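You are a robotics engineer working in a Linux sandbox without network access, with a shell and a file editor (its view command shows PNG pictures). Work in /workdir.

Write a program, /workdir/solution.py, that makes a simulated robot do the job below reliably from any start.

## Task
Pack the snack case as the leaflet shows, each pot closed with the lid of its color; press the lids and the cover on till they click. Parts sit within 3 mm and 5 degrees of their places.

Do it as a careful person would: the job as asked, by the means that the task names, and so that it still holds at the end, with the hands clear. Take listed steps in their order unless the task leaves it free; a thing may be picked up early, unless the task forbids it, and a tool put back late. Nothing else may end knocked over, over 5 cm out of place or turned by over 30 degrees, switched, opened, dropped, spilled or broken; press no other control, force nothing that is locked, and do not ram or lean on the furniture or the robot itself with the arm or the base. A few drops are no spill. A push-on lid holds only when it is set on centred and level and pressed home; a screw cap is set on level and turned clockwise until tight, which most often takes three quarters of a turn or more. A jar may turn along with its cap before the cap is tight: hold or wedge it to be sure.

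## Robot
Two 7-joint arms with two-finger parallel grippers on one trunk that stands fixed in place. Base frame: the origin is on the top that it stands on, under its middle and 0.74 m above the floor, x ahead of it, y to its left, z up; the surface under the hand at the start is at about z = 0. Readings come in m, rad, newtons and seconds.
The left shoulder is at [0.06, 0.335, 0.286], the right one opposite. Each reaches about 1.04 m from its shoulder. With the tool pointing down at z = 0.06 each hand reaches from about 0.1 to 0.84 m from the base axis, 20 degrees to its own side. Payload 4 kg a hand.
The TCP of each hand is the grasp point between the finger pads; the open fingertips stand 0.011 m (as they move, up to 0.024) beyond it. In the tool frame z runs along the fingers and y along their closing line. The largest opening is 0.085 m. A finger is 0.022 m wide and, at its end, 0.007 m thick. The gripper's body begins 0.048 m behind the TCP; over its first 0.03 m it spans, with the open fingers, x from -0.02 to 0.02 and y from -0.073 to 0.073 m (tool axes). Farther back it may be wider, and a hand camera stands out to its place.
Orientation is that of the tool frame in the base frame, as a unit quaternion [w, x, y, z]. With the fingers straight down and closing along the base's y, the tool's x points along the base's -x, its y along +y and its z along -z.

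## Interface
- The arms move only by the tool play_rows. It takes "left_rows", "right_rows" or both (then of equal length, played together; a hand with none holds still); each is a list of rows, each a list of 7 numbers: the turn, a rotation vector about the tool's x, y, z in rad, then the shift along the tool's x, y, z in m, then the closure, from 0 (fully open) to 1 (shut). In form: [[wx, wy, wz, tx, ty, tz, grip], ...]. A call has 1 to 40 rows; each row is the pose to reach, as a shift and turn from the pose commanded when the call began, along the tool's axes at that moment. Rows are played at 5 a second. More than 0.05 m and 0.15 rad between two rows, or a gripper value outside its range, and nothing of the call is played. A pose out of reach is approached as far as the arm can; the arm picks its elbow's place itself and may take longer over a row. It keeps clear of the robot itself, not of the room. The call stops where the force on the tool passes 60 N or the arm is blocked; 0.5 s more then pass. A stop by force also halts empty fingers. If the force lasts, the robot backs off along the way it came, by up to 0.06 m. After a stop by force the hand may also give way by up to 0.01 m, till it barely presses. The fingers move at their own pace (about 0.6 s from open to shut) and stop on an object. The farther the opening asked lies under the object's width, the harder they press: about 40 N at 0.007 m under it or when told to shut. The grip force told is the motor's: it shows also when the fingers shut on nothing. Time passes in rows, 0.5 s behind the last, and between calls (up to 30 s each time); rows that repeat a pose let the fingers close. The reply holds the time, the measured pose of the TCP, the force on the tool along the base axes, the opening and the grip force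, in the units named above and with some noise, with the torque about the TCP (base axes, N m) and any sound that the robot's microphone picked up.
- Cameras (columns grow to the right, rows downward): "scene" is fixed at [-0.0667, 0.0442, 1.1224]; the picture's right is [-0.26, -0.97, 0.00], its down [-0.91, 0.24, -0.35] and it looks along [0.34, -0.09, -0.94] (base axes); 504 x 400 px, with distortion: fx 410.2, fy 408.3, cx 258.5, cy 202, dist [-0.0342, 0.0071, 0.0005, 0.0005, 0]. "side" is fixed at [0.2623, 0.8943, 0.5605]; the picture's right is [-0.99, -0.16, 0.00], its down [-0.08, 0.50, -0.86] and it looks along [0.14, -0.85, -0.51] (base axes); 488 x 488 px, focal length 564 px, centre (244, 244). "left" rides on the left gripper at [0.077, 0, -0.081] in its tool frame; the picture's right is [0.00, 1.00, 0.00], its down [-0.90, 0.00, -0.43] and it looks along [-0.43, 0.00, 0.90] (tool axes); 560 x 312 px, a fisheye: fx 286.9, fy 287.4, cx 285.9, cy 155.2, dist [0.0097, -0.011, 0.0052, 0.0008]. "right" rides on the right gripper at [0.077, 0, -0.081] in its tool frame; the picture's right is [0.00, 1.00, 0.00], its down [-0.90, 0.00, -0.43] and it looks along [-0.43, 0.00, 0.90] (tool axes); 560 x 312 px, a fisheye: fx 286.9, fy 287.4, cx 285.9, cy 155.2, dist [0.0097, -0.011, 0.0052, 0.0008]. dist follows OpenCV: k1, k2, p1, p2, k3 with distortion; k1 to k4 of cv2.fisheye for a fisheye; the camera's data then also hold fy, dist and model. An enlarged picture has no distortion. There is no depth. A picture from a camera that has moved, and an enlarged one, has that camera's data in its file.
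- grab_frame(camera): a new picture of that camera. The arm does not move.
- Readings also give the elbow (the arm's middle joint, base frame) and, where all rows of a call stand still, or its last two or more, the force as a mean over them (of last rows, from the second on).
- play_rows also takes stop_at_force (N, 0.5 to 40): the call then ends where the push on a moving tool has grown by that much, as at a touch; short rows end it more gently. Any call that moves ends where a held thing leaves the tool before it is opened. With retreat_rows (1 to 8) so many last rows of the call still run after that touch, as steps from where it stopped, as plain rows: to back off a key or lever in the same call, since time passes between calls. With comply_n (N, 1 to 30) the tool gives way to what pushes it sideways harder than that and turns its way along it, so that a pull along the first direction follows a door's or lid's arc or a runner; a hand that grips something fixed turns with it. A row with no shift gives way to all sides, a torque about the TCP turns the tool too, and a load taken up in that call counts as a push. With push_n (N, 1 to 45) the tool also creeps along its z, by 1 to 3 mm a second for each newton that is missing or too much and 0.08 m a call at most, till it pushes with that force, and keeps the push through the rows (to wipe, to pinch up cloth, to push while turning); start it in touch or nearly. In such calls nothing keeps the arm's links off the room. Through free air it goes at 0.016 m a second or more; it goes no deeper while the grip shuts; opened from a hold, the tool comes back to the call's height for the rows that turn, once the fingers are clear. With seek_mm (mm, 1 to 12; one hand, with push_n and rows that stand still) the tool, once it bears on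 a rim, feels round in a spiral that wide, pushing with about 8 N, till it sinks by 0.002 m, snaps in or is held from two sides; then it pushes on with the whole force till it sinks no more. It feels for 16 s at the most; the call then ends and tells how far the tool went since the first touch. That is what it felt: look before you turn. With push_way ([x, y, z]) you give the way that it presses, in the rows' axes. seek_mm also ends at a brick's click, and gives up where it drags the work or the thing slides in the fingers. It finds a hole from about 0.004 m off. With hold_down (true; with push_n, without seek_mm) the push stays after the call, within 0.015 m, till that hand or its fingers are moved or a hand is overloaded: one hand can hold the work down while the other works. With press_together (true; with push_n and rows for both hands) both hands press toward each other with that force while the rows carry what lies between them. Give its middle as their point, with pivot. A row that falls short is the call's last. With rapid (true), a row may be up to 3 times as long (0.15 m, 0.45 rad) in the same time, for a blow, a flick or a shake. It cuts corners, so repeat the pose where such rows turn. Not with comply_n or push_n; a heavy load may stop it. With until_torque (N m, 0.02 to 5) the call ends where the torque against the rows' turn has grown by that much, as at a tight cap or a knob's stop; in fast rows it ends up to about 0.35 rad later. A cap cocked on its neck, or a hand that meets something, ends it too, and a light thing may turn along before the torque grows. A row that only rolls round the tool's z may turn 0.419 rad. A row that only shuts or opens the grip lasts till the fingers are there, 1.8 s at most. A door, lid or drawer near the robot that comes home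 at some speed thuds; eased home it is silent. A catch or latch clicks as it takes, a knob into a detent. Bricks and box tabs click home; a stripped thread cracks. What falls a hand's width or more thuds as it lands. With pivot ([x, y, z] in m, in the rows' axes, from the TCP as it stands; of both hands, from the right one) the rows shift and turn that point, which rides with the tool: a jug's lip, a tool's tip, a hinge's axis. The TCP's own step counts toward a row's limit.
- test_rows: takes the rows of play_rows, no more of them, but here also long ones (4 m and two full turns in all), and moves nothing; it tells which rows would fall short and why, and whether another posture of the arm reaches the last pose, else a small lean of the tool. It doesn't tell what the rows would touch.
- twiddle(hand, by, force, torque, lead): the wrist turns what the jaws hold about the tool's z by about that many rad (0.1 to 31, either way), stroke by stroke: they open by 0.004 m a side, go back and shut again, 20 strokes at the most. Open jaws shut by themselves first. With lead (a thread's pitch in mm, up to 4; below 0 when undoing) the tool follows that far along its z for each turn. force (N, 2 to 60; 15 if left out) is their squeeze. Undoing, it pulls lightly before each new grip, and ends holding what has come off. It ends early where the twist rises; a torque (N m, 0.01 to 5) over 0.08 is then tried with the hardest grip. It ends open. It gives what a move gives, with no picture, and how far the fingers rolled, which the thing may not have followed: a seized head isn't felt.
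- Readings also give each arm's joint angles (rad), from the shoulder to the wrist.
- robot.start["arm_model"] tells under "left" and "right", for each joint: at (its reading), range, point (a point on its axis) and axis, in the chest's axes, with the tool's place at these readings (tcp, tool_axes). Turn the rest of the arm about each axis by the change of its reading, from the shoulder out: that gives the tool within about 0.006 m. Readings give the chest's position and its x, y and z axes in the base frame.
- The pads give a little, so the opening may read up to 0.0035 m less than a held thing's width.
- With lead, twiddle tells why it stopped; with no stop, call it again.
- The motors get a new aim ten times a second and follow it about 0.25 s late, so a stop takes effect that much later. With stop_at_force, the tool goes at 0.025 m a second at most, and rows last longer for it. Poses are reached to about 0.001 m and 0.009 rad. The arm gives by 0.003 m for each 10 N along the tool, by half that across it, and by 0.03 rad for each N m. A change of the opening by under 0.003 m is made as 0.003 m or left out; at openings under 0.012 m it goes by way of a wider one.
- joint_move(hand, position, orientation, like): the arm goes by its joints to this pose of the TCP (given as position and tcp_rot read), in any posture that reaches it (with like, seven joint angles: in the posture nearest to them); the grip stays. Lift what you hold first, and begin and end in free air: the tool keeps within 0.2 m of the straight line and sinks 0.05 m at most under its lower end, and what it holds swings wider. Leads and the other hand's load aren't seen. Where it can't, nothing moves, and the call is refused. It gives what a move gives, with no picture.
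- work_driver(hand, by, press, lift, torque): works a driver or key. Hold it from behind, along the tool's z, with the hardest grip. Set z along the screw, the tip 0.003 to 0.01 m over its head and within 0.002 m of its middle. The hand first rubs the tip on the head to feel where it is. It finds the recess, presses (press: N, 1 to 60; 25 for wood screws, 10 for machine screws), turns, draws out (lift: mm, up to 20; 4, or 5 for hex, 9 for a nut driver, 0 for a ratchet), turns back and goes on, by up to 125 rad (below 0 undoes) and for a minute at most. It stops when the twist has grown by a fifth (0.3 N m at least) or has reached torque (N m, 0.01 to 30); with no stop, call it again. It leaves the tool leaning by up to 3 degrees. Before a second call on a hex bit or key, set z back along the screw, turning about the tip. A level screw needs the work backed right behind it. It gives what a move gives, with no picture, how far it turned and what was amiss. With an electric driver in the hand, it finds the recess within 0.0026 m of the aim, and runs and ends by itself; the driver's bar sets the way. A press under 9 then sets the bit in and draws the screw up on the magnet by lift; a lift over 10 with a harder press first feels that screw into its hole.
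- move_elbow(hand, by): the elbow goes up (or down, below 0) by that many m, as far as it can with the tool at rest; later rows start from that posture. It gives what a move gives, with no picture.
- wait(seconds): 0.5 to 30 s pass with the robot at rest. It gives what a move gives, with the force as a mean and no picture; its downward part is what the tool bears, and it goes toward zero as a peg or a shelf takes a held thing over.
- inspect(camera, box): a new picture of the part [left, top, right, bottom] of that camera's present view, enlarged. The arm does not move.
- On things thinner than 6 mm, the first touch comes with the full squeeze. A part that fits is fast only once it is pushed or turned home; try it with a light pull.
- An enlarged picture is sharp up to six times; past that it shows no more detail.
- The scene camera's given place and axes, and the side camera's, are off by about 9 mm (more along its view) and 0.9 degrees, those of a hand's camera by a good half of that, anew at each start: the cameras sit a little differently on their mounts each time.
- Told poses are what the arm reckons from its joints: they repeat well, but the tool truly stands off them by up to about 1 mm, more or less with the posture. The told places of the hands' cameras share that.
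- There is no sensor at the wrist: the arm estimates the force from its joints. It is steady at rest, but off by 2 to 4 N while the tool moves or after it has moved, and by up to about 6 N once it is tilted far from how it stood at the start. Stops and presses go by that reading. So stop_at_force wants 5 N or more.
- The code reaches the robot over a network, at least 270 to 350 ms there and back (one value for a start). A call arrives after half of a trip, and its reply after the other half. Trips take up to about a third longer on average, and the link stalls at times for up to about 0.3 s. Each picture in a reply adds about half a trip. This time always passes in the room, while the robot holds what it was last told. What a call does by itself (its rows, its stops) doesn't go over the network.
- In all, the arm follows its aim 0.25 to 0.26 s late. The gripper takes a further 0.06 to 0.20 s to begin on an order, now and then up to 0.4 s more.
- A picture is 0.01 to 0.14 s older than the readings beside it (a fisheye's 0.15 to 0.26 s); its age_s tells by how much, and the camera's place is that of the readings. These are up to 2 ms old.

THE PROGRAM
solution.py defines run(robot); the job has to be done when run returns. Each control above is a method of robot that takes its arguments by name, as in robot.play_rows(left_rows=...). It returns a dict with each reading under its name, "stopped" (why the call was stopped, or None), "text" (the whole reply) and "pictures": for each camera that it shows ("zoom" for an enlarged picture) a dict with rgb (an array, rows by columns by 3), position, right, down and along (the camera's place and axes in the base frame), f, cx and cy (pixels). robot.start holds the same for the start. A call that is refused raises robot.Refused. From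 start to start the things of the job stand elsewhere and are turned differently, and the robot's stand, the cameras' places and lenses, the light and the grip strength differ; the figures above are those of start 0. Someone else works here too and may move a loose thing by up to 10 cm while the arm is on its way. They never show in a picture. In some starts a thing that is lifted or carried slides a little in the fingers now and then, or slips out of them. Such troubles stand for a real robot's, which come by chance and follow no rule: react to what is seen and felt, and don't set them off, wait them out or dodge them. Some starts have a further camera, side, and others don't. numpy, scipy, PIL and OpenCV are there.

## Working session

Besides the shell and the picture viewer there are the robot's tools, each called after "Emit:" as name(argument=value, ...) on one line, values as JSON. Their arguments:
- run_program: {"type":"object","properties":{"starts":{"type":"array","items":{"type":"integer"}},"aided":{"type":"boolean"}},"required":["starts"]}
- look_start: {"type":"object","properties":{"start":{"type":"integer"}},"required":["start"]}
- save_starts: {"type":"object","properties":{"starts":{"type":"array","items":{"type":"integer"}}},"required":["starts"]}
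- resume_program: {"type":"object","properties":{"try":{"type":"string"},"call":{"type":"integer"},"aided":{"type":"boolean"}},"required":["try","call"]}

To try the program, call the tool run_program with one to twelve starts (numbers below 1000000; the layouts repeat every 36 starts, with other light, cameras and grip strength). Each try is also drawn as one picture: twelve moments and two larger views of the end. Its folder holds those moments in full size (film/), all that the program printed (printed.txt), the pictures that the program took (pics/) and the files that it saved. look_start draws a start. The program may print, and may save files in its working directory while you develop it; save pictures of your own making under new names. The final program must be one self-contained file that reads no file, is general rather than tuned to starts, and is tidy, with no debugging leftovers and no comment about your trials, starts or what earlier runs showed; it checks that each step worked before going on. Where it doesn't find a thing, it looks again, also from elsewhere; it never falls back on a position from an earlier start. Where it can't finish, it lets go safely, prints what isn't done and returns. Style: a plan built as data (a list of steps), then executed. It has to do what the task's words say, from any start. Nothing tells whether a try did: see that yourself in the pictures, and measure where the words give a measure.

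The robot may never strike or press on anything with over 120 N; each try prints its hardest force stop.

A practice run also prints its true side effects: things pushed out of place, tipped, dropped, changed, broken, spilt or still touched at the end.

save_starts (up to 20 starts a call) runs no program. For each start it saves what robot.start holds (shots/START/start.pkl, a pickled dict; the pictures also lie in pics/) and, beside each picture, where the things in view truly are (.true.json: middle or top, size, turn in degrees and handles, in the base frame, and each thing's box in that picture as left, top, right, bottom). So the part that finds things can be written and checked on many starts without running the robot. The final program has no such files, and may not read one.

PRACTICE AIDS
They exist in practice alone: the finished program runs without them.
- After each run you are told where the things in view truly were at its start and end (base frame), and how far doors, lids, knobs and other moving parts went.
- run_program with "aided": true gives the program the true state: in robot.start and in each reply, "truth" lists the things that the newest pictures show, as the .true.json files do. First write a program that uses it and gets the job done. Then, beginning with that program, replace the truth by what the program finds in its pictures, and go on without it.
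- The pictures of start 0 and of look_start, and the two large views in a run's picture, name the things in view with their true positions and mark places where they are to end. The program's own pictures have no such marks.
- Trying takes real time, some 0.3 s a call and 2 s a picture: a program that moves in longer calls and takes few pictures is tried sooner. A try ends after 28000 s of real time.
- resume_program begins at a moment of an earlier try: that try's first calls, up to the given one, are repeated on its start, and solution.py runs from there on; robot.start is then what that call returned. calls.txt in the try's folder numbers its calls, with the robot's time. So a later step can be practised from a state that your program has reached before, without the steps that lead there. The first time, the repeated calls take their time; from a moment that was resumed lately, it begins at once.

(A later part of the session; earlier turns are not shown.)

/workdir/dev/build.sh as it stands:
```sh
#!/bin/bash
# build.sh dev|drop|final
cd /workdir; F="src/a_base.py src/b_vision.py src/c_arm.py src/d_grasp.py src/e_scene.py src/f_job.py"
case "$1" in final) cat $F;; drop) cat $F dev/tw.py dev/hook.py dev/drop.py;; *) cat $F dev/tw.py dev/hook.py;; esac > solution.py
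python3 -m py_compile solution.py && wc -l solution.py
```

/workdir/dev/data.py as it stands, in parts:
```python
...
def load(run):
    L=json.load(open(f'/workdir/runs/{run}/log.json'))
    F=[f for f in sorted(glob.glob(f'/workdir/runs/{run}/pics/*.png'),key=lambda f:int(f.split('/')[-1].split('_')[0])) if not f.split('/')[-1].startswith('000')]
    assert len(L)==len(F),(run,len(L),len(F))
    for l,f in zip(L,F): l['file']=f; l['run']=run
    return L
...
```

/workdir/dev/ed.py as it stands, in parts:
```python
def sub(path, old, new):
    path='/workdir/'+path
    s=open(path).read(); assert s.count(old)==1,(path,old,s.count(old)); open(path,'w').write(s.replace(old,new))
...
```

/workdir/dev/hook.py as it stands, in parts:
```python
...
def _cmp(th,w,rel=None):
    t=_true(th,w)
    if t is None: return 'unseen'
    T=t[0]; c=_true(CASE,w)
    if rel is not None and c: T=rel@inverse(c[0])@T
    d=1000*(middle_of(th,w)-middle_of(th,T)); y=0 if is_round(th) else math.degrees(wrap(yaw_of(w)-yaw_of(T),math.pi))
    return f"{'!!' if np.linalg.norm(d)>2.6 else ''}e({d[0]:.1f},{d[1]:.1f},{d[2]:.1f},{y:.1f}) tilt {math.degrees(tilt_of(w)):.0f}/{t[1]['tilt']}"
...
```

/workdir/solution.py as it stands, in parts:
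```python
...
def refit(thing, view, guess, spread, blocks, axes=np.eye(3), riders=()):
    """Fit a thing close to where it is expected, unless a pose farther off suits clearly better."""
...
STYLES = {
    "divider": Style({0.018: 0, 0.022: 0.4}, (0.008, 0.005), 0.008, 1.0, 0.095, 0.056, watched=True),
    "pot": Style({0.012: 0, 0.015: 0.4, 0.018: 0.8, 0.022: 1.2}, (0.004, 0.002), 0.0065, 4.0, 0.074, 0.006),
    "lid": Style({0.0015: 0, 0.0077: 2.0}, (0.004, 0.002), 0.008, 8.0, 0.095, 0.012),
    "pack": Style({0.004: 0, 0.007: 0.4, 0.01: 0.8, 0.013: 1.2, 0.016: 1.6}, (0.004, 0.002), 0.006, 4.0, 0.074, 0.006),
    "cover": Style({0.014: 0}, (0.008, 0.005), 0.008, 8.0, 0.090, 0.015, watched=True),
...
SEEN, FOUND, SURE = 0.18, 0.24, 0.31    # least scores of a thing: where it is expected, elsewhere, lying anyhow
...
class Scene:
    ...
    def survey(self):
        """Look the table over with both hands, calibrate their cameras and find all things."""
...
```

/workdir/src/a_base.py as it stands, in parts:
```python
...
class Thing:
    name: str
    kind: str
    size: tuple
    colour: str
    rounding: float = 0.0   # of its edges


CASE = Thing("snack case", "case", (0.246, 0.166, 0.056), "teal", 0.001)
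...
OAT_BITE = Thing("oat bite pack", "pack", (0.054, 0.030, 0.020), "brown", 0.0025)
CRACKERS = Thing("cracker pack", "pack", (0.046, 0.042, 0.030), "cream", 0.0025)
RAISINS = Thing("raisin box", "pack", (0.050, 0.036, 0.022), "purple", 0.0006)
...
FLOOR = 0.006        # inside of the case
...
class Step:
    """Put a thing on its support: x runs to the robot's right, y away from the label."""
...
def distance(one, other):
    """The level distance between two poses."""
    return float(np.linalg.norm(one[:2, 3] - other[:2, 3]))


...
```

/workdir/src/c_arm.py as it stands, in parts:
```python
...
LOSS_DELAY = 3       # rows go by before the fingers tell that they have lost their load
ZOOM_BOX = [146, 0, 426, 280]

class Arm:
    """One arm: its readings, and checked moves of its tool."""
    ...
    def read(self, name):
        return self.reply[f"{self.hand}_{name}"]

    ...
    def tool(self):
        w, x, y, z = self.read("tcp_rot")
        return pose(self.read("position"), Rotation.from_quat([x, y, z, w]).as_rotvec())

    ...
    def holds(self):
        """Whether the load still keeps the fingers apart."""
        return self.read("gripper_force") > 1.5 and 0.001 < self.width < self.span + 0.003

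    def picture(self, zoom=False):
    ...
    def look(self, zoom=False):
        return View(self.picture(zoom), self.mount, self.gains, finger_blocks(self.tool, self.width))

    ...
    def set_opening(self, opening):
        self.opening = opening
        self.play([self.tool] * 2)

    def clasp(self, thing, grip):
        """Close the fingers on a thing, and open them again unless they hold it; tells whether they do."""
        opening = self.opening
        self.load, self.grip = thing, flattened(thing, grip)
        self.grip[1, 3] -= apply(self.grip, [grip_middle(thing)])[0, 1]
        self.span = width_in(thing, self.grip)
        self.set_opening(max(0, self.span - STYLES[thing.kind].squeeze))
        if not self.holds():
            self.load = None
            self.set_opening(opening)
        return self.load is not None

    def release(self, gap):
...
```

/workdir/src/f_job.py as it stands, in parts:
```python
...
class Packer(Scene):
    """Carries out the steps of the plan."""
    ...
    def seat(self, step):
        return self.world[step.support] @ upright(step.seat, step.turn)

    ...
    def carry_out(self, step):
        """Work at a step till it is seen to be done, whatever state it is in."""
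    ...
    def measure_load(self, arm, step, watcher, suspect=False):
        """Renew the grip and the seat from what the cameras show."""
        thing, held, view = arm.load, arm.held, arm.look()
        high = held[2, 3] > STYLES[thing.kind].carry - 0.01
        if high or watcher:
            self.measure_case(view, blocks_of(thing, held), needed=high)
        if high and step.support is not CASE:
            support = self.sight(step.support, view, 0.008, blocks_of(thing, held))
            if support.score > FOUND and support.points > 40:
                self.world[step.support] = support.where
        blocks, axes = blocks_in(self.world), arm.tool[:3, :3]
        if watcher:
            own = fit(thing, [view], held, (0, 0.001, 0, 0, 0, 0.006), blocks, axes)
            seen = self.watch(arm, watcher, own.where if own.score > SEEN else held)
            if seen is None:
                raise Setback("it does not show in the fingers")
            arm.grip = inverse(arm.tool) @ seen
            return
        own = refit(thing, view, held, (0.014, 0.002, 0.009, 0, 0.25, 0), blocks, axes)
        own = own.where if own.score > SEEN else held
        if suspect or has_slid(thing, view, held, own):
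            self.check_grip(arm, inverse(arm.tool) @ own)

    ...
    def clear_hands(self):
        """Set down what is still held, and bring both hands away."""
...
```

```bash
cd /workdir && sed -n 1,395p src/b_vision.py
```

```text
# ---------------------------------------------------------------------------------
# Pictures
# ---------------------------------------------------------------------------------

# hue and its half range in degrees, least saturation
COLOURS = {"teal": (176, 20, 0.20), "orange": (27, 12, 0.50), "red": (0, 14, 0.30),
           "yellow": (51, 11, 0.36), "blue": (215, 17, 0.20), "purple": (285, 30, 0.18),
           "brown": (23, 9, 0.42), "green": (100, 36, 0.12), "cream": (56, 14, 0.11)}
WHITE_LEVEL = 0.72


def ramp(values, edge, width):
    """Rises from 0 to 1 around an edge."""
    return np.clip((values - edge) / width + 0.5, 0, 1)


def likeness(rgb, colour):
    """How much each pixel of a white-balanced picture is of a colour, from 0 to 1."""
    hue, saturation, value = np.moveaxis(cv2.cvtColor(rgb, cv2.COLOR_RGB2HSV), -1, 0)
    if colour == "white":
        return ramp(-saturation, -0.13, 0.06) * ramp(value, 0.42, 0.15)
    middle, half_range, least = COLOURS[colour]
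    like = (ramp(-np.abs(wrap(hue - middle, 360)), -half_range, half_range / 2)
            * ramp(saturation, least, 0.12) * ramp(value, 0.11, 0.06))
    if colour == "cream":   # paler than yellow, and printed in green
        return np.minimum(like * ramp(-saturation, -0.33, 0.08) + likeness(rgb, "green"), 1)
    return like


def white_balance(pictures):
    """The gains that make the pale, bright things in a camera's pictures white."""
    pixels = np.vstack([picture["rgb"][::3, ::3].reshape(-1, 3) for picture in pictures]) / 255
    paleness = pixels.min(1) / np.maximum(pixels.max(1), 1e-3)
    bright = pixels.min(1) > np.quantile(pixels.min(1), 0.8)
    return WHITE_LEVEL / np.median(pixels[bright & (paleness >= np.median(paleness[bright]))], axis=0)


def camera_pose(picture):
    axes = np.transpose([picture[key] for key in ("right", "down", "along", "position")])
    return np.vstack([axes, [0, 0, 0, 1]])


class View:
    """A hand camera's picture, with the blocks (pose, half sizes) that stood in its sight."""

    def __init__(self, picture, mount, gains, blocks):
        self.told = camera_pose(picture)
        self.camera = self.told @ mount
        self.focal = np.array([picture["f"], picture.get("fy", picture["f"])])
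        self.centre = np.array([picture["cx"], picture["cy"]]) - 0.5
        self.fisheye = picture["dist"] if picture.get("model") == "fisheye" else None
        self.rgb = np.float32(np.minimum(picture["rgb"] * gains / 255, 1))
        self.blocks = blocks

    @property
    def eye(self):
        return self.camera[:3, 3]

    def project(self, points):
        rays = (points - self.eye) @ self.camera[:3, :3]
        if self.fisheye is None:
            return rays[..., :2] / np.maximum(rays[..., 2:], 1e-6) * self.focal + self.centre
        angle = np.minimum(np.arctan2(np.linalg.norm(rays[..., :2], axis=-1), rays[..., 2]), 1.4)
        radius = angle * np.polyval([*self.fisheye[::-1], 1], angle ** 2)
        return unit(rays[..., :2]) * radius[..., None] * self.focal + self.centre

    def colours(self, points):
        """The colours at which a grid of points is seen."""
        return cv2.remap(self.rgb, np.float32(self.project(points)), None, cv2.INTER_LINEAR,
                         borderMode=cv2.BORDER_REPLICATE)

    def sees(self, points, blocks=()):
        """Which points lie in the picture with no block before them."""
        pixels = self.project(points)
        seen = np.all((pixels > 4) & (pixels < np.array(self.rgb.shape[1::-1]) - 5), axis=-1)
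        seen[seen] = in_sight(self.eye, points[seen], [*self.blocks, *blocks])
        return seen

    def share_of(self, thing, where, blocks):
        """How much of a thing's outline is in sight."""
        seen = self.sees(outline(thing, where, self.eye)[0], blocks)
        return seen.sum() / max(len(seen), 1)


def in_sight(eye, points, blocks):
    """Which points have no block between them and the eye."""
    clear = np.ones(len(points), bool)
    for where, half in blocks:
        start = (eye - where[:3, 3]) @ where[:3, :3]
        rays = (points - eye) @ where[:3, :3] + 1e-12
        sides = np.array([(-half - start) / rays, (half - start) / rays])
        enter, leave = sides.min(0).max(-1), sides.max(0).min(-1)
        clear &= (enter > leave) | (leave < 0) | (enter > 0.985)
    return clear


def finger_blocks(tool, opening):
    """The fingers and their links."""
    inner, tip = opening / 2, tip_reach(opening)
    links = [((inner + 0.007, tip), (inner + 0.007, tip - 0.04), 0.012, 0.0075),
             ((inner + 0.006, tip - 0.038), (0.075, -0.076), 0.013, 0.009),
             ((inner + 0.007, tip - 0.04), (0.014, -0.08), 0.019, 0.007)]
    blocks = []
    for (start, end, half_x, half_y), side in itertools.product(links, (-1, 1)):
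        start, end = (np.array([0, side * y, z]) for y, z in (start, end))
        where = pose((start + end) / 2, (-math.atan2(*(end - start)[1:]), 0, 0))
        blocks.append((tool @ where, np.array([half_x, half_y, np.linalg.norm(end - start) / 2])))
    return blocks


def body_blocks(tool):
    """A hand's body and its camera."""
    return [(tool @ pose((0, 0, -0.19)), np.array([0.045, 0.045, 0.14])),
            (tool @ pose((0.07, 0, -0.12)), np.array([0.035, 0.05, 0.05]))]


def parts_of(thing):
    """The boxes that a thing is made of: the middle and the half sizes of each."""
    half_x, half_y, half_z = np.array(thing.size) / 2
    if thing.kind in ("case", "tray"):
        wall = WALL / 2 if thing.kind == "case" else WALL
        return [part for side in (-1, 1) for part in (
            ((0, side * (half_y - wall), half_z), (half_x, wall, half_z)),
            ((side * (half_x - wall), 0, half_z), (wall, half_y, half_z)))]
    if thing is RACK:
        return [((side * (half_x - 0.01), 0, half_z), (0.01, half_y, half_z)) for side in (-1, 1)]
    if thing is COVER:
        return [((0, 0, 2 * half_z - HANDLE[2] / 2), np.array(HANDLE) / 2)]
    return [((0, 0, half_z), (half_x, half_y, half_z))]


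def blocks_of(thing, where):
    """What hides other things; the cover is clear but for its handle."""
    if thing.kind == "leaflet":
        return [(where @ pose((0, 0, thing.size[2] / 2), (math.atan2(*thing.size[:0:-1]), 0, 0)),
                 np.array([thing.size[0], math.hypot(*thing.size[1:]), 0.004]) / 2)]
    if is_round(thing):
        half = np.array(thing.size) / 2 * (0.93, 0.4, 1)
        return [(where @ upright((0, 0, half[2]), turn), half) for turn in np.arange(4) * math.pi / 4]
    return [(where @ pose(middle), np.array(half)) for middle, half in parts_of(thing)]


# ---------------------------------------------------------------------------------
# Outlines
# ---------------------------------------------------------------------------------

# Round things by their sections (radius, height), and the inner edges of their rims.
SECTIONS = {"pot": [(0, 0), (0.019, 0), (0.0211, 0.036), (0, 0.036)],
            "lid": [(0, 0), (0.0245, 0), (0.0246, 0.0101), (0.0232, 0.011), (0, 0.011)]}
INNER_RIMS = {"pot": (0.0194, 0.036, 1), "lid": (0.0215, 0, -1)}
CASE_CORNER = 0.008
GRAZING = 0.3   # glossy faces seen at a flatter angle mirror what lies behind them


def is_round(thing):
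    return thing.kind in SECTIONS


def box_edges(where, half, rounding, margin=0.0):
    """Points along a box's edges, each with its tangent and the normals of its two faces."""
    for axis, *signs in itertools.product(range(3), (-1, 1), (-1, 1)):
        tangent, *normals = np.roll(np.eye(3), -axis, axis=0) * np.array([1, *signs])[:, None]
        span = half[axis] - 2 * rounding - margin
        count = int(np.clip(span / 0.001, 1, 30 + 60 * span))
        for share in (2 * np.arange(count) + 1) / count - 1:
            point = sum(normals) * (half - rounding) + share * span * tangent
            yield [apply(where, [point])[0], *(np.array([tangent, *normals]) @ where[:3, :3].T)]


@functools.lru_cache(maxsize=None)
def edges_of(thing):
    """Points on a thing's edges, their tangents, and the normals of the faces that meet there."""
    half = np.array(thing.size) / 2
    edges = []
    if is_round(thing):
        section = np.array([(radius, 0, height) for radius, height in SECTIONS[thing.kind]])
        normals = unit(np.cross((0, 1, 0), np.diff(section, axis=0)))
        radius, height, facing = INNER_RIMS[thing.kind]
        corners = [*zip(section[1:-1], normals[:-1], normals[1:]), ((radius, 0, height), facing * UP, facing * UP)]
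        for (point, one, other), turn in itertools.product(corners, np.arange(48) * math.pi / 24):
            edges.append(apply(upright((0, 0, 0), turn), [point, (0, 1, 0), one, other]))
    elif thing.kind == "case":
        rim = [(point, tangent, one + other - UP) for point, tangent, one, other
               in box_edges(pose(UP * half[2]), half, thing.rounding, CASE_CORNER) if (one + other)[2] > 0]
        edges = [[point, tangent, UP, out] for point, tangent, out in rim]
        edges += [[point - out * (WALL - 2 * thing.rounding), tangent, UP, -out] for point, tangent, out in rim]
    elif thing.kind == "tray":
        edges = list(box_edges(pose(UP * half[2]), half, thing.rounding))
    else:
        edges = list(box_edges(*blocks_of(thing, np.eye(4))[0], thing.rounding))
    return np.swapaxes(edges, 0, 1)


def outline(thing, where, eye):
    """The edge points that face the eye, their tangents and outward ways, which of them are on
    the contour, and on which side a top face lies (1 outward, -1 inward, 0 on neither)."""
    points, *ways = edges_of(thing)
    points = apply(where, points)
    tangents, one, other = np.array(ways) @ where[:3, :3].T
    rays = unit(points - eye)
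    facing = np.array([-np.sum(normals * rays, axis=1) for normals in (one, other)])
    contour = facing.min(0) < 0
    outward = unit(np.cross(tangents, rays))
    outward *= np.where(np.sum(outward * (one + other), axis=1) < 0, -1, 1)[:, None]
    points = points + thing.rounding * np.where(contour[:, None], outward, unit(one + other))
    shown = (facing.max(0) > GRAZING) & (np.abs(np.sum(tangents * rays, axis=1)) < 0.95)
    if thing is CASE:   # its rim is a smooth bead without creases
        shown &= contour
    top = np.maximum(one[:, 2], other[:, 2]) > 0.9
    top_side = top * np.sign(-np.sum(outward * np.where(one[:, 2:] > other[:, 2:], other, one), axis=1))
    return [table[shown] for table in (points, tangents, outward, contour, top_side)]


@dataclass
class Trace:
    """The edges that pictures show across the points of an outline."""
    points: np.ndarray
    outward: np.ndarray
    pixel: np.ndarray       # the size of a pixel at each point
    offsets: np.ndarray     # of the likeliest edges, for each point
    weights: np.ndarray

    def slopes(self, pivot):
        """How far each point moves outward for a shift and a turn about the pivot."""
        return np.c_[self.outward, np.cross(self.points - pivot, self.outward)]

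    def match(self, moves, width):
        """The offset of the edge that suits each point once it has moved, and how well."""
        widths = np.maximum(width, self.pixel)[:, None]
        suits = self.weights * np.exp(-0.5 * ((self.offsets - moves[:, None]) / widths) ** 2)
        best = suits.argmax(1)[:, None]
        return np.take_along_axis(self.offsets, best, 1)[:, 0], suits.max(1)

    def certainty(self, suits, width):
        """The weights of matches; neighbours share their errors, so each counts for little."""
        return 0.2 * suits / (0.0002 ** 2 + (self.pixel / 2) ** 2 + (width / 4) ** 2)


def trace(view, thing, where, reach, blocks=()):
    """Look for edges within `reach` of a thing's outline."""
    tables = outline(thing, where, view.eye)
    seen = view.sees(tables[0], blocks)
    if seen.sum() < 6:
        return None
    points, tangents, outward, contour, top_side = (table[seen] for table in tables)
    pixel = np.linalg.norm(points - view.eye, axis=1) / view.focal[0]
    step = np.maximum(pixel, reach / 30)
    count = math.ceil(reach / np.median(step)) + 5
    offsets = step[:, None] * np.arange(-count, count + 1)
    lines = points[:, None] + offsets[..., None] * outward[:, None]
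    rgb = sum(view.colours(lines + (tap * pixel[:, None] * tangents)[:, None]) for tap in (-1.5, 0, 1.5)) / 3
    lab = cv2.cvtColor(rgb, cv2.COLOR_RGB2Lab)
    contrast = np.linalg.norm(lab[:, 2:] - lab[:, :-2], axis=-1)
    before, middle, after = contrast[:, 1:-3], contrast[:, 2:-2], contrast[:, 3:-1]
    peak = (middle > before) & (middle >= after)
    offsets = offsets[:, 3:-3] + step[:, None] * (after - before) / np.maximum(2 * (2 * middle - before - after), 1e-6)
    own = likeness(rgb, thing.colour)
    inside, outside = np.maximum(own[:, :-6], own[:, 1:-5]), np.minimum(own[:, 5:-1], own[:, 6:])
    if thing.kind == "pack":
        kinship = np.where(contour[:, None], 0.7 - 0.5 * outside, 0.4)
    else:
        kinship = 0.35 + contour[:, None] * (0.65 * inside * (1 - outside) - 0.25 * outside * (1 - inside))
    if thing.kind in ("case", "divider"):   # their narrow tops catch the light
        lighter = np.tanh((lab[:, 4:-2, 0] - lab[:, 2:-4, 0]) / 3) * top_side[:, None]
        kinship = np.maximum(kinship + 0.25 * lighter * (1 - inside * (1 - outside)), 0.05)
    weights = peak * kinship * middle ** 2 / (middle ** 2 + 5.0 ** 2)
    best = np.argsort(-weights, axis=1)[:, :6]
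    return Trace(points, outward, pixel, *(np.take_along_axis(table, best, 1) for table in (offsets, weights)))


def joined(traces):
    traces = [vars(one).values() for one in traces if one is not None]
    return Trace(*map(np.concatenate, zip(*traces))) if traces else None


# ---------------------------------------------------------------------------------
# Fitting
# ---------------------------------------------------------------------------------

VIEW_DRIFT = 0.0007     # views from different postures disagree by about this much


@dataclass
class Sighting:
    where: np.ndarray
    score: float    # the share of the outline that the pictures bear out
    points: int     # of the outline that were in sight


def middle_of(thing, where):
    return apply(where, [UP * thing.size[2] / 2])[0]


def best_on_grid(edges, slopes, reach):
    """The amounts (-1 to 1) of the free motions that bring most points onto an edge."""
    step = max(reach / 9, 0.0008)
    counts = np.minimum(np.abs(slopes).max(0) / step, 9).round().astype(int)
    moves = np.arange(-40, 41) * step / 2
    table = np.array([edges.match(np.full(len(slopes), move), step * 0.8)[1] for move in moves])
    best = np.zeros(len(counts))
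    for varied in [range(4)] if len(counts) < 5 else [range(3), range(3, 6), range(3)]:
        grid = np.array(list(itertools.product(*[
            np.arange(-count, count + 1) / max(count, 1) if index in varied else [best[index]]
            for index, count in enumerate(counts)])))
        places = np.clip(np.rint(grid @ slopes.T / step * 2).astype(int) + 40, 0, 80)
        scores = table[places, np.arange(len(slopes))].mean(1)
        best = grid[np.argmax(scores - 0.015 * np.sum(grid ** 2, axis=1))]
    return best


def fit(thing, views, guess, spread, blocks=(), axes=np.eye(3), riders=()):
    """Fit a thing's outline to views, shifting and turning it about `axes` by about `spread` at most."""
    spread = np.array(spread, float)
    motions = (np.kron(np.eye(2), axes) * spread)[:, spread > 0]
    parts, pivot = [(thing, np.eye(4)), *riders], middle_of(thing, guess)
    widest = spread[:3].max() + spread[3:].max() * max(thing.size) / 2
    amounts, where = np.zeros(motions.shape[1]), guess
    for stage, reach in enumerate((widest + 0.002, 0.002 + widest / 5, 0.002)):
        traces = [joined(trace(view, part, where @ place, reach, blocks) for part, place in parts) for view in views]
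        edges = joined(traces)
        if edges is None:
            return Sighting(guess, 0.0, 0)
        slopes = edges.slopes(middle_of(thing, where)) @ motions
        change = best_on_grid(edges, slopes, reach) if stage == 0 else np.zeros_like(amounts)
        drifts = linalg.block_diag(*[one.outward @ view.camera[:3, :2] for one, view in zip(traces, views) if one])
        slopes = np.c_[slopes, drifts * VIEW_DRIFT * (len(views) > 1)]
        change, before = (np.pad(values, (0, drifts.shape[1])) for values in (change, amounts))
        for width in np.array([1.0, 0.8, 0.6, 0.5]) * max(reach / 6, 0.0008):
            offsets, suits = edges.match(slopes @ change, width)
            weighted = slopes.T * edges.certainty(suits, width)
            change = np.linalg.solve(weighted @ slopes + np.eye(len(change)), weighted @ offsets - before)
        amounts = amounts + change[:len(amounts)]
        motion = motions @ amounts
        where = pose(pivot + motion[:3], motion[3:]) @ shifted(guess, -pivot)
    suits = edges.match(slopes @ change, 0.0006)[1]
    thirds = np.digitize(apply(inverse(where), edges.points)[:, 0] / thing.size[0], (-1 / 6, 1 / 6))
    weakest = min([suits[thirds == third].mean() for third in range(3) if np.sum(thirds == third) > 12] + [1])
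    return Sighting(where, (suits.mean() + min(weakest, suits.mean())) / 2, len(suits))


def refit(thing, view, guess, spread, blocks, axes=np.eye(3), riders=()):
    """Fit a thing close to where it is expected, unless a pose farther off suits clearly better."""
    near = fit(thing, [view], guess, np.array(spread) * min(1, 0.0025 / max(spread[:3])), blocks, axes, riders)
    far = fit(thing, [view], guess, spread, blocks, axes, riders)
    if thing.kind == "pack" and print_match(thing, [view], far.where) < print_match(thing, [view], near.where) - 0.15:
        return near
    return far if far.score > near.score + 0.04 else near


def calibrate(views, case):
    """How a camera really sits on its hand, from its views of the case; the views are put right."""
    spread = np.array([0.02, 0.02, 0.1] + [0.005] * 3 + [0.01] * 3)
    amounts, where = np.zeros(9), case
    for view in views:
        view.camera = view.told
    for width in (0.008, 0.006, 0.004, 0.003, 0.002, 0.0015, 0.001, 0.0007, 0.0007):
        normal, side = np.diag(spread ** -2.0), -amounts / spread ** 2
        for view in views:
            edges = trace(view, CASE, where, 3 * width)
            if edges is not None:
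                offsets, suits = edges.match(np.zeros(len(edges.points)), width)
                slopes = np.c_[edges.slopes(where[:3, 3])[:, [0, 1, 5]],
                               -edges.slopes(view.eye) @ np.kron(np.eye(2), view.camera[:3, :3])]
                weighted = slopes.T * edges.certainty(suits ** 2, width)
                normal, side = normal + weighted @ slopes, side + weighted @ offsets
        amounts = amounts + np.linalg.solve(normal, side)
        where = shifted(case @ upright((0, 0, 0), amounts[2]), (*amounts[:2], 0))
        mount = pose(amounts[3:6], amounts[6:])
        for view in views:
            view.camera = view.told @ mount
    return mount, where


# ---------------------------------------------------------------------------------
# Finding
# ---------------------------------------------------------------------------------

POST_BLOCKS = [(pose((-0.008, 0, 0.093)), np.array([0.086, 0.024, 0.013])),
               (pose((0, 0, 0.025)), np.array([0.04, 0.04, 0.025]))]
MAP_STEP = 0.005
MAP = np.stack(np.meshgrid(np.arange(-0.2, 0.75, MAP_STEP), np.arange(-0.8, 0.8, MAP_STEP), [0.0]), -1)[:, :, 0]


def outside(thing, where, points):
    """How far points lie outside a thing's footprint; below 0 within it."""
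    level = upright(where[:3, 3], yaw_of(where))
    return (np.abs(apply(inverse(level), points)[..., :2]) - np.array(thing.size[:2]) / 2).max(-1)


def floor_at(world, point):
    """The height of the table or the tray under a point."""
    return TRAY_FLOOR * any(outside(tray, world[tray], [point])[0] < 0 for tray in TRAYS if tray in world)


def resting_heights(thing, world, point):
```

```bash
cd /workdir && for r in 047_start109 047_start111 047_start123 048_start123 045_start101 045_start109 045_start111; do echo "== $r"; cut -c1-420 runs/$r/printed.txt | head -14; done; cat dev/tw.py | head -40
```

```text
== 047_start109
free 0.0/0.7 0.1/0.7 0.1/0.7 0.1/0.7 0.1/0.7 0.1/0.7 0.1/0.7 0.2/0.7
0.6 0.7 1.2 1.3 0.4 0.3/0.1^0.1 5.5 1.0X 2.2 0.6X 3.1/-0.9^0.3X
0.9 1.7 2.7 1.9 2.8 3.6/-1.5^0.2X 4.4 6.2 4.2 0.0X 2.1/-2.8^0.2 3.4 3.1 0.1X 2.7 2.8/-3.1^0.1 2.7 3.3 1.7 2.8 3.2/-3.1^0.4 4.2 3.3 3.5 2.7 2.2/-2.8^0.1 3.1 2.9 2.2 1.6 2.0/-3.6^0.4
1.2 3.4 0.9X 3.9 2.2 2.5/-2.8^0.3 4.0 4.2 0.2X 2.2 2.0/-3.1^0.4 3.5 3.5 0.1X 2.6 2.5/-3.1^0.6 3.1 3.6 2.7 2.3 1.9/-2.8^0.2 3.0 3.7 3.4 2.9 2.0/-2.5^0.1 2.1 1.5 0.6X 2.6 2.7/-2.5^0.1
== 047_start111
free 0.0/0.8 0.1/0.8 0.1/0.8 0.0/0.8 0.0/0.8 0.0/0.8 0.0/0.8 0.0/0.8
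0.6 0.9 0.3 0.9 0.2 0.1/0.0^0.0 0.0 0.1
0.9 1.2 0.7 0.4 1.1 0.8/0.4^1.1 1.0 0.7 1.3 0.6 1.0/0.0^0.9 0.1 1.6 0.9 0.9 0.8/0.8^1.1 0.7 0.5 0.0 1.1 1.3/0.4^1.5 1.0 0.6 0.9 0.7 0.2/0.0^0.8 1.5 0.7 0.6 1.2 1.5/0.8^1.3
1.2 0.6 1.8 0.9 1.0 2.0/0.8^1.4 1.4 0.7 0.9 1.5 1.1/0.4^0.9 1.4 1.1 0.5 1.4 1.2/0.8^1.1 0.3 1.6 1.5 1.0 1.8/0.8^1.6 0.9 0.6 1.8 1.3 0.5/0.4^0.5 1.3 1.3 0.5 1.8 1.2/0.8^1.0
== 047_start123
free 0.0/0.8 0.0/0.8 0.0/0.8 0.0/0.8 0.1/0.8 0.1/0.8 0.0/0.8 0.0/0.8
0.6 0.8 0.3 0.4 0.1 0.2/0.0^0.3 0.5 0.2 0.2 0.1 0.1/0.0^0.0
0.9 1.5 0.8 0.6 1.0 1.0/0.4^1.1 1.1 1.2 1.0 1.6 0.9/0.4^0.6 0.6 1.2 1.0 1.4 0.4/0.0^0.2 1.3 0.5 0.7 1.1 1.1/0.8^1.1 0.7 0.6 1.1 1.0 0.6/0.4^0.9 0.7 0.6 1.5 0.8 0.7/0.4^1.0
1.2 1.8 1.1 0.9 1.8 0.5/0.4^1.0 0.5 1.8 1.2 0.7 1.5/0.8^1.3 0.8 0.6 1.8 1.4 1.0/0.4^0.3 1.8 1.2 1.7 2.1 1.3/0.4^1.3 0.8 2.0 1.4 0.5 1.9/0.8^1.6 1.3 1.0 1.5 1.7 1.1/0.4^0.4
== 048_start123
[0.41  0.333 0.219] [-1.83 -0.05] [0.635, 0.265, 0.859, 1.944, -0.279, 1.065, -0.962] [0.1572, 0.2681, 0.6911] twist 4.3823241344001715 (array([0.05924859]), array([4.38232413]))
gaps [0.128 1.    1.    1.    1.    1.    0.975 1.    1.    1.    1.    1.   ]
63 routes
7 every row is in reach
8 every row is in reach
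7 every row is in reach
7 every row is in reach
8 every row is in reach
12 every row is in reach
14 every row is in reach
8 every row is in reach
10 every row is in reach
12 every row is in reach
== 045_start101
free 0:4.8 1:5.5 1.5:5.5 2:6.7 2.5:6.7
4.3 1.4 0X/4.3(2.0s) 0/5.5
3 1.4 0/4.3 0/4.3
== 045_start109
free 0:4.9 1:5.5 1.5:5.5 2:6.0 2.5:6.8
4.3 1.4 11/3.6 9/3.9(2.2s) 7/3.6 9/3.9 0X/5.5(2.4s) 0/5.2 0/5.2 0/5.2
3 1.4 0/3.9 0/4.9
== 045_start111
free 0:4.8 1:4.8 1.5:6.0 2:6.8 2.5:6.8
4.3 1.4 10/3.6 0/4.4(2.1s) 0/5.2
3 1.4 0/4.0 0/4.4
TRAY=TRAYS[0]
TRUE_NAMES={'snack case':CASE,'leaflet':LEAFLET,'snack case cover':COVER,'long divider':LONG_DIVIDER,'raisin box':RAISINS,'mini cracker pack':CRACKERS,'oat bite pack':OAT_BITE}
for _c in POTS: TRUE_NAMES[f'{_c} dip pot']=POTS[_c]; TRUE_NAMES[f'{_c} dip pot lid']=LIDS[_c]
def true_pose(o,th): return upright([*o['centre'][:2],o['centre'][2]-th.size[2]/2],math.radians(o['yaw']))
def true_world(T):
    W={}
    for o in T:
        th=TRUE_NAMES.get(o['name'])
        if o['name']=='white tray':
            th=TRAYS[o['size'][1]>0.3]; W[th]=upright([*o['centre'][:2],0],math.radians(o['yaw'])); continue
        if th: W[th]=true_pose(o,th)
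        if th is LEAFLET: W[th]=W[th]@pose((0,-0.02,0))
    sh=sorted([o for o in T if o['name']=='short divider'],key=lambda o:-o['centre'][0])
    for th,o in zip(SHORT_DIVIDERS,sh): W[th]=true_pose(o,th)
    return W
```

```bash
cd /workdir && sed -n 470,623p src/b_vision.py; ls runs/046_start123 | head; cat runs/046_start123/printed.txt | cut -c1-200 | head -60; cat dev/mp.py
```

```text
def read_print(pack, views, sighting):
    """Turn a pack's pose to suit its print; without its print it scores nothing."""
    ways = [sighting.where @ upright((0, 0, 0), turn) for turn in (0, math.pi)]
    matches = [print_match(pack, views, where) for where in ways]
    return Sighting(ways[np.argmax(matches)], sighting.score * ramp(max(matches), 0.4, 0.4), sighting.points)


def ends_share(divider, views, where, blocks):
    """How much the barer end of a divider has its colour; this tells the long one from the short ones."""
    along = np.outer((-1, 1), np.linspace(0.3, 0.46, 8)) * divider.size[0]
    ends = apply(where, along[..., None] * (1, 0, 0) + UP * 0.8 * divider.size[2])
    seen = np.array([view.sees(ends, blocks) for view in views])
    own = np.array([likeness(view.colours(ends), divider.colour) for view in views])
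    return np.min((own * seen).sum((0, 2)) / np.maximum(seen.sum((0, 2)), 1))


def candidates(thing, views, world, area=True):
    """Upright poses in which the views might show a thing, the best first."""
    blocks = blocks_in(world, thing)
    turns = np.arange(6) * math.pi / 6 if thing.kind == "pack" else [0.0]
    turn_spread = 0 if is_round(thing) else 0.3 if thing.kind in ("pack", "cover") else 0.06
    found = []
    for spot in colour_spots(thing, views, world, area):
        place = spot.where[:3, 3]
        for height, turn in itertools.product(resting_heights(thing, world, place), turns):
            guess = spot.where @ upright(UP * height, turn)
            near = sorted((view for view in views if view.share_of(thing, guess, blocks) > 0.3),
                          key=lambda view: np.linalg.norm(view.eye - place))[:4]
            sighting = fit(thing, near, guess, (0.02, 0.02, 0, 0, 0, turn_spread), blocks)
            if near and thing.kind not in ("case", "tray"):
                sighting.score *= ramp(max(view.share_of(thing, sighting.where, blocks) for view in near), 0.65, 0.3)
            if thing.kind == "divider":
                sighting.score *= ramp(ends_share(thing, views, sighting.where, blocks), 0.2, 0.4)
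            found.append(read_print(thing, near, sighting) if thing.kind == "pack" else sighting)
    return sorted(found, key=lambda sighting: -sighting.score)


# ---------------------------------------------------------------------------------
# Things that may have fallen over
# ---------------------------------------------------------------------------------

UNSEEN_PRINT = 0.62     # a face that matches a pack's print less well is not its top


def corners_of(thing, where):
    return apply(where, np.array(list(itertools.product((-0.5, 0.5), (-0.5, 0.5), (0, 1)))) * thing.size)


def attitudes(thing, yaw):
    """Turns that come near to each way in which a thing may lie, but for half turns that keep its shape."""
    faces, yaws, (roll, pitch) = np.diag((1, 1, 0)) * math.pi / 2, np.arange(6) * math.pi / 6, (0.52, 0.52)
    if thing.kind == "divider":
        faces, yaws, pitch = faces[::2], [0], 0.15
    elif thing.kind == "cover":
        faces, roll, pitch = faces[2:], 0.25, 0.25
    slants = [(0, 0, 0), (roll, 0, 0), (-roll, 0, 0), (0, pitch, 0), (0, -pitch, 0)]
    found = []
    for slant, face, turn in itertools.product(slants, faces, yaws):
        attitude = upright((0, 0, 0), yaw + turn) @ pose(turn=slant) @ pose(turn=face)
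        if not (is_round(thing) and any(abs(attitude[:3, 2] @ other[:3, 2]) > 0.97 for other in found)):
            found.append(attitude)
    return found + [attitude @ pose(turn=(math.pi, 0, 0)) for attitude in found if thing.kind == "pot"]


def fit_freely(thing, views, guess, shift, blocks):
    """Fit a thing's outline with all its shifts and turns."""
    turn = min(18 * shift, 0.25)
    swing = turn * min(1, 0.065 / (HANDLE if thing is COVER else thing.size)[0])
    return fit(thing, views, guess, (shift, shift, shift, turn, swing, swing), blocks, guess[:3, :3])


def rim_match(thing, views, where, blocks):
    """How well the inner rim of a pot or a lid shows."""
    edges = joined(trace(view, thing, where, 0.002, blocks) for view in views)
    if edges is None:
        return 0.0
    on_rim = np.isclose(np.linalg.norm(apply(inverse(where), edges.points)[:, :2], axis=1), INNER_RIMS[thing.kind][0])
    return edges.match(np.zeros(len(on_rim)), 0.0006)[1][on_rim].sum() / max(on_rim.sum(), 10)


def shows_filling(pot, views, where):
    """Whether what would be a pot's bottom is seen to have another colour than the pot."""
    bottom = apply(where, [[(x, y, 0) for x in (-0.008, 0, 0.008)] for y in (-0.008, 0, 0.008)])
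    facing = [view for view in views if apply(inverse(where), [view.eye])[0, 2] < -0.08]
    return max((likeness(view.colours(bottom), pot.colour).mean() for view in facing), default=1) < 0.3


def colour_share(thing, views, where):
    """How much of a thing's picture, away from its outline, has its colour."""
    core = np.stack(np.meshgrid(*[np.linspace(-0.3, 0.3, 5)] * 3), -1).reshape(5, 25, 3) + UP / 2
    points = apply(where, core * thing.size)
    shares = np.concatenate([likeness(view.colours(points), thing.colour)[view.sees(points)] for view in views])
    return shares.sum() / max(len(shares), 1)


def notch_contrast(divider, view, where):
    """How clearly the notches show: in the long divider's upper edge, in a short one's lower edge."""
    places, heights = ((-CELL / 2, CELL / 2), (0.027, 0.038)) if divider is LONG_DIVIDER else ((0,), (0.004, 0.015))
    face = math.copysign(divider.size[1] / 2, apply(inverse(where), [view.eye])[0, 1])
    lines = apply(where, [[(x + aside, face, z) for aside in np.linspace(-0.006, 0.006, 13)]
                          for x in places for z in np.linspace(*heights, 5)])
    lab = cv2.cvtColor(view.colours(lines), cv2.COLOR_RGB2Lab).mean(0)
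    return np.linalg.norm(lab - np.median(lab, axis=0), axis=1).max() * view.sees(lines).mean()


def right_way_round(thing, views, sighting, blocks):
    """Of a sighting and its half turns, the one that the rim, the print or the notches bear out."""
    def evidence(way):
        if thing.kind == "pot" and shows_filling(thing, views, way.where):
            return 0.0
        if is_round(thing):
            return way.score + 0.8 * rim_match(thing, views, way.where, blocks)
        if thing.kind == "pack":
            return print_match(thing, views, way.where) or UNSEEN_PRINT
        return sum(notch_contrast(thing, view, way.where) for view in views) * (1 + 2 * (way.where[2, 2] > 0.9))

    half_turns = math.pi * np.eye(3)[:{"pack": 3, "cover": 0}.get(thing.kind, 1)]
    ways = [Sighting(turned(sighting.where, turn, UP * thing.size[2] / 2), 0, 0) for turn in half_turns]
    for shift in (0.004, 0.002) if is_round(thing) else (0.001,):
        ways = [fit_freely(thing, views, way.where, shift, blocks) for way in ways]
    return max(sighting, *ways, key=evidence) if ways else sighting


def levelled(thing, views, where, world):
    """The pose set upright, and down on what it stands on, if it is nearly so or has nothing to lean on."""
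    solids = np.vstack([solids_of(other, place) for other, place in world.items() if other is not thing])
    if tilt_of(where) > (0.3 if clearance(load_balls(thing, where), [np.eye(4)], solids)[0] > 0.003 else 0.1):
        return where
    x, y, z = middle_of(thing, where) - UP * thing.size[2] / 2
    height = min(resting_heights(thing, world, (x, y, 0)), key=lambda height: abs(height - z))
    where = upright((x, y, height if abs(height - z) < 0.004 else z), yaw_of(where))
    return fit(thing, views, where, (0.002, 0.002, 0, 0, 0, 0.02), blocks_in(world, thing)).where


def lying_anyhow(thing, views, world, spots, heights, hints=()):
    """The best sighting of a thing that lies in any way near one of the spots, on one of the heights."""
    def worth(sighting):
        colour = 0.85 + colour_share(thing, views, sighting.where) if thing.kind == "pack" else 1
        return sighting.score * colour * min(1, sighting.points / 160)

    blocks, found = blocks_in(world, thing), list(hints)
    for spot, height in itertools.product(spots, heights):
        for attitude in attitudes(thing, yaw_of(spot)):
            corners = corners_of(thing, attitude)
            guess = shifted(attitude, (*(spot[:2, 3] - corners.mean(0)[:2]), height - corners[:, 2].min()))
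            found.append(fit_freely(thing, views, guess, 0.014, blocks))
    for count, shift in ((16, 0.008), (8, 0.004), (4, 0.002)):
        found = sorted(found, key=worth)[-count:]
        found += [fit_freely(thing, views, sighting.where, shift, blocks) for sighting in found]
    best = right_way_round(thing, views, max(found, key=worth), blocks)
    where = levelled(thing, views, best.where, world)
    return Sighting(where, worth(best) + 0.03 * is_upright(where), best.points)
calls.txt
film
film.png
pics
printed.txt
solution.py
oat bite pack: it has slipped out
cracker pack: it has slipped out
cracker pack: it has slipped out
cracker pack: the left arm has no clear way
cracker pack: the cracker pack is nowhere to be seen
cracker pack: the left arm has no clear way
cracker pack: the left arm has no clear way
cracker pack: the left arm has no clear way
cracker pack: the left arm has no clear way
cracker pack: the left arm has no clear way
cracker pack: the left arm has no clear way
cracker pack: the left arm has no clear way
cracker pack: the left arm has no clear way
Stopped: the cracker pack would not go into its place.
Not done: the cracker pack is not in its place.
Not done: the raisin box is not in its place.
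Not done: the cover is not in its place.
"""mp.py RUN NUM...: montage of a run's own pictures by file number"""
import sys,glob,cv2,numpy as np
run=sys.argv[1]; ims=[]
for n in sys.argv[2:]:
    f=glob.glob(f'/workdir/runs/{run}/pics/{int(n):03d}_*.png')[0]
    im=cv2.resize(cv2.imread(f),(420,234),interpolation=cv2.INTER_AREA); cv2.putText(im,f.split('/')[-1][:-4],(4,14),0,0.5,(0,0,255),1); ims.append(im)
while len(ims)%3: ims.append(ims[0]*0)
cv2.imwrite('/workdir/dev/view/m.png',np.vstack([np.hstack(ims[i:i+3]) for i in range(0,len(ims),3)]))
```

```bash
cd /workdir && mkdir -p dev/src046 && cp src/*.py dev/src046/ && cd dev && cat > e.py <<'EOF'
from ed import *
sub('src/a_base.py', "    rounding: float = 0.0   # of its edges\n", "    rounding: float = 0.0   # of its edges\n    brittle: bool = False   # it is gripped as lightly as will hold it\n")
sub('src/a_base.py', '"cream", 0.0025)', '"cream", 0.0025, brittle=True)')
sub('src/c_arm.py', "ZOOM_BOX = ", """LIGHT_SQUEEZES = 0.0012 + 0.00002 * np.arange(14) ** 2      # tried in turn on a brittle thing
LIGHT_GRIP, FELT_GRIP, FIRM_GRIP = 0.9, 0.55, 1.5           # newtons
SLIDES = (0.014, 0.002, 0.009, 0, 0.25, 0)                  # how far a small thing may move in the fingers
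ZOOM_BOX = """)
sub('src/c_arm.py', '''        """Whether the load still keeps the fingers apart."""
        return self.read("gripper_force") > 1.5 and 0.001 < self.width < self.span + 0.003
''', '''        """Whether the load still keeps the fingers apart; where a light grip is not felt, the camera tells."""
        force = self.read("gripper_force")
        if not 0.001 < self.width < self.span + 0.003:
            return False
        if self.load.brittle:
            return force > FELT_GRIP or refit(self.load, self.look(), self.held, SLIDES, [], self.tool[:3, :3]).score > SURE
        return force > FIRM_GRIP
''')
sub('src/c_arm.py', '''        self.set_opening(max(0, self.span - STYLES[thing.kind].squeeze))
        if not self.holds():
            self.load = None
            self.set_opening(opening)
        return self.load is not None
''', '''        for squeeze in LIGHT_SQUEEZES if thing.brittle else [STYLES[thing.kind].squeeze]:
            self.set_opening(max(0, self.span - squeeze))
            if self.read("gripper_force") >= LIGHT_GRIP and self.holds():
                return True
            self.set_opening(opening)
        self.load = None
        return False
''')
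sub('src/f_job.py', "(0.014, 0.002, 0.009, 0, 0.25, 0)", "SLIDES")
EOF
python3 e.py && cat > cyc.py <<'EOF'


# ======== test: the crackers go to and fro ========
def _real_run(robot):
    p=Packer(robot); p.survey()
    stats=[]; cur={}
    oc=Arm.clasp; oh=Arm.holds; oso=Arm.set_opening
    def so(s,o):
        oso(s,o)
        if s.load: cur.setdefault('c',[]).append(f"{s.read('gripper_force'):.1f}"+'X'*bool(s.reply['stopped']))
    def h(s):
        SC.clear(); r=oh(s); cur.setdefault('h',[]).append(f"{s.read('gripper_force'):.1f}"+('' if r else '!')+'X'*bool(s.reply['stopped'])+''.join('('+x+')' for x in SC[-1:])); return r
    Arm.set_opening=so; Arm.holds=h
    ob=Packer.bring_over
    def b(s,arm,step):
        ob(s,arm,step); sc=refit(arm.load,arm.look(),arm.held,SLIDES,[],arm.tool[:3,:3]).score
        cur.setdefault('h',[]).append(f"[{arm.read('gripper_force'):.1f} s{sc:.2f}]")
    Packer.bring_over=b
    steps=[Step(CRACKERS,CASE,(-0.07,0.035,FLOOR)),Step(CRACKERS,CASE,(0.07,-0.035,FLOOR),math.pi/2)]
    for n in range(CYCLES):
        cur.clear(); st=steps[n%2]
        try: p.carry_out(st)
        except Setback as e: print('Stopped',e); break
        finally: print('CYC',n,'close',*cur.get('c',[]),'| hold',*cur.get('h',[]))
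        a=min(p.arms,key=lambda a:distance(a.tool,p.world[CRACKERS]))
        g=GR[0]; sc=refit(CRACKERS,a.look(),a.tool@g,SLIDES,[],a.tool[:3,:3]).score
        print('CYC   empty score %.2f'%sc,_cmp(CRACKERS,p.seat(st),p.world[CASE]))
    p.clear_hands()
GR=[None]; _rel=Arm.release
def _r(s,gap): GR[0]=s.grip; _rel(s,gap)
Arm.release=_r
CYCLES=10
EOF
cd /workdir && dev/build.sh dev && cat dev/cyc.py >> solution.py && python3 -m py_compile solution.py
```

```text
2286 solution.py
```

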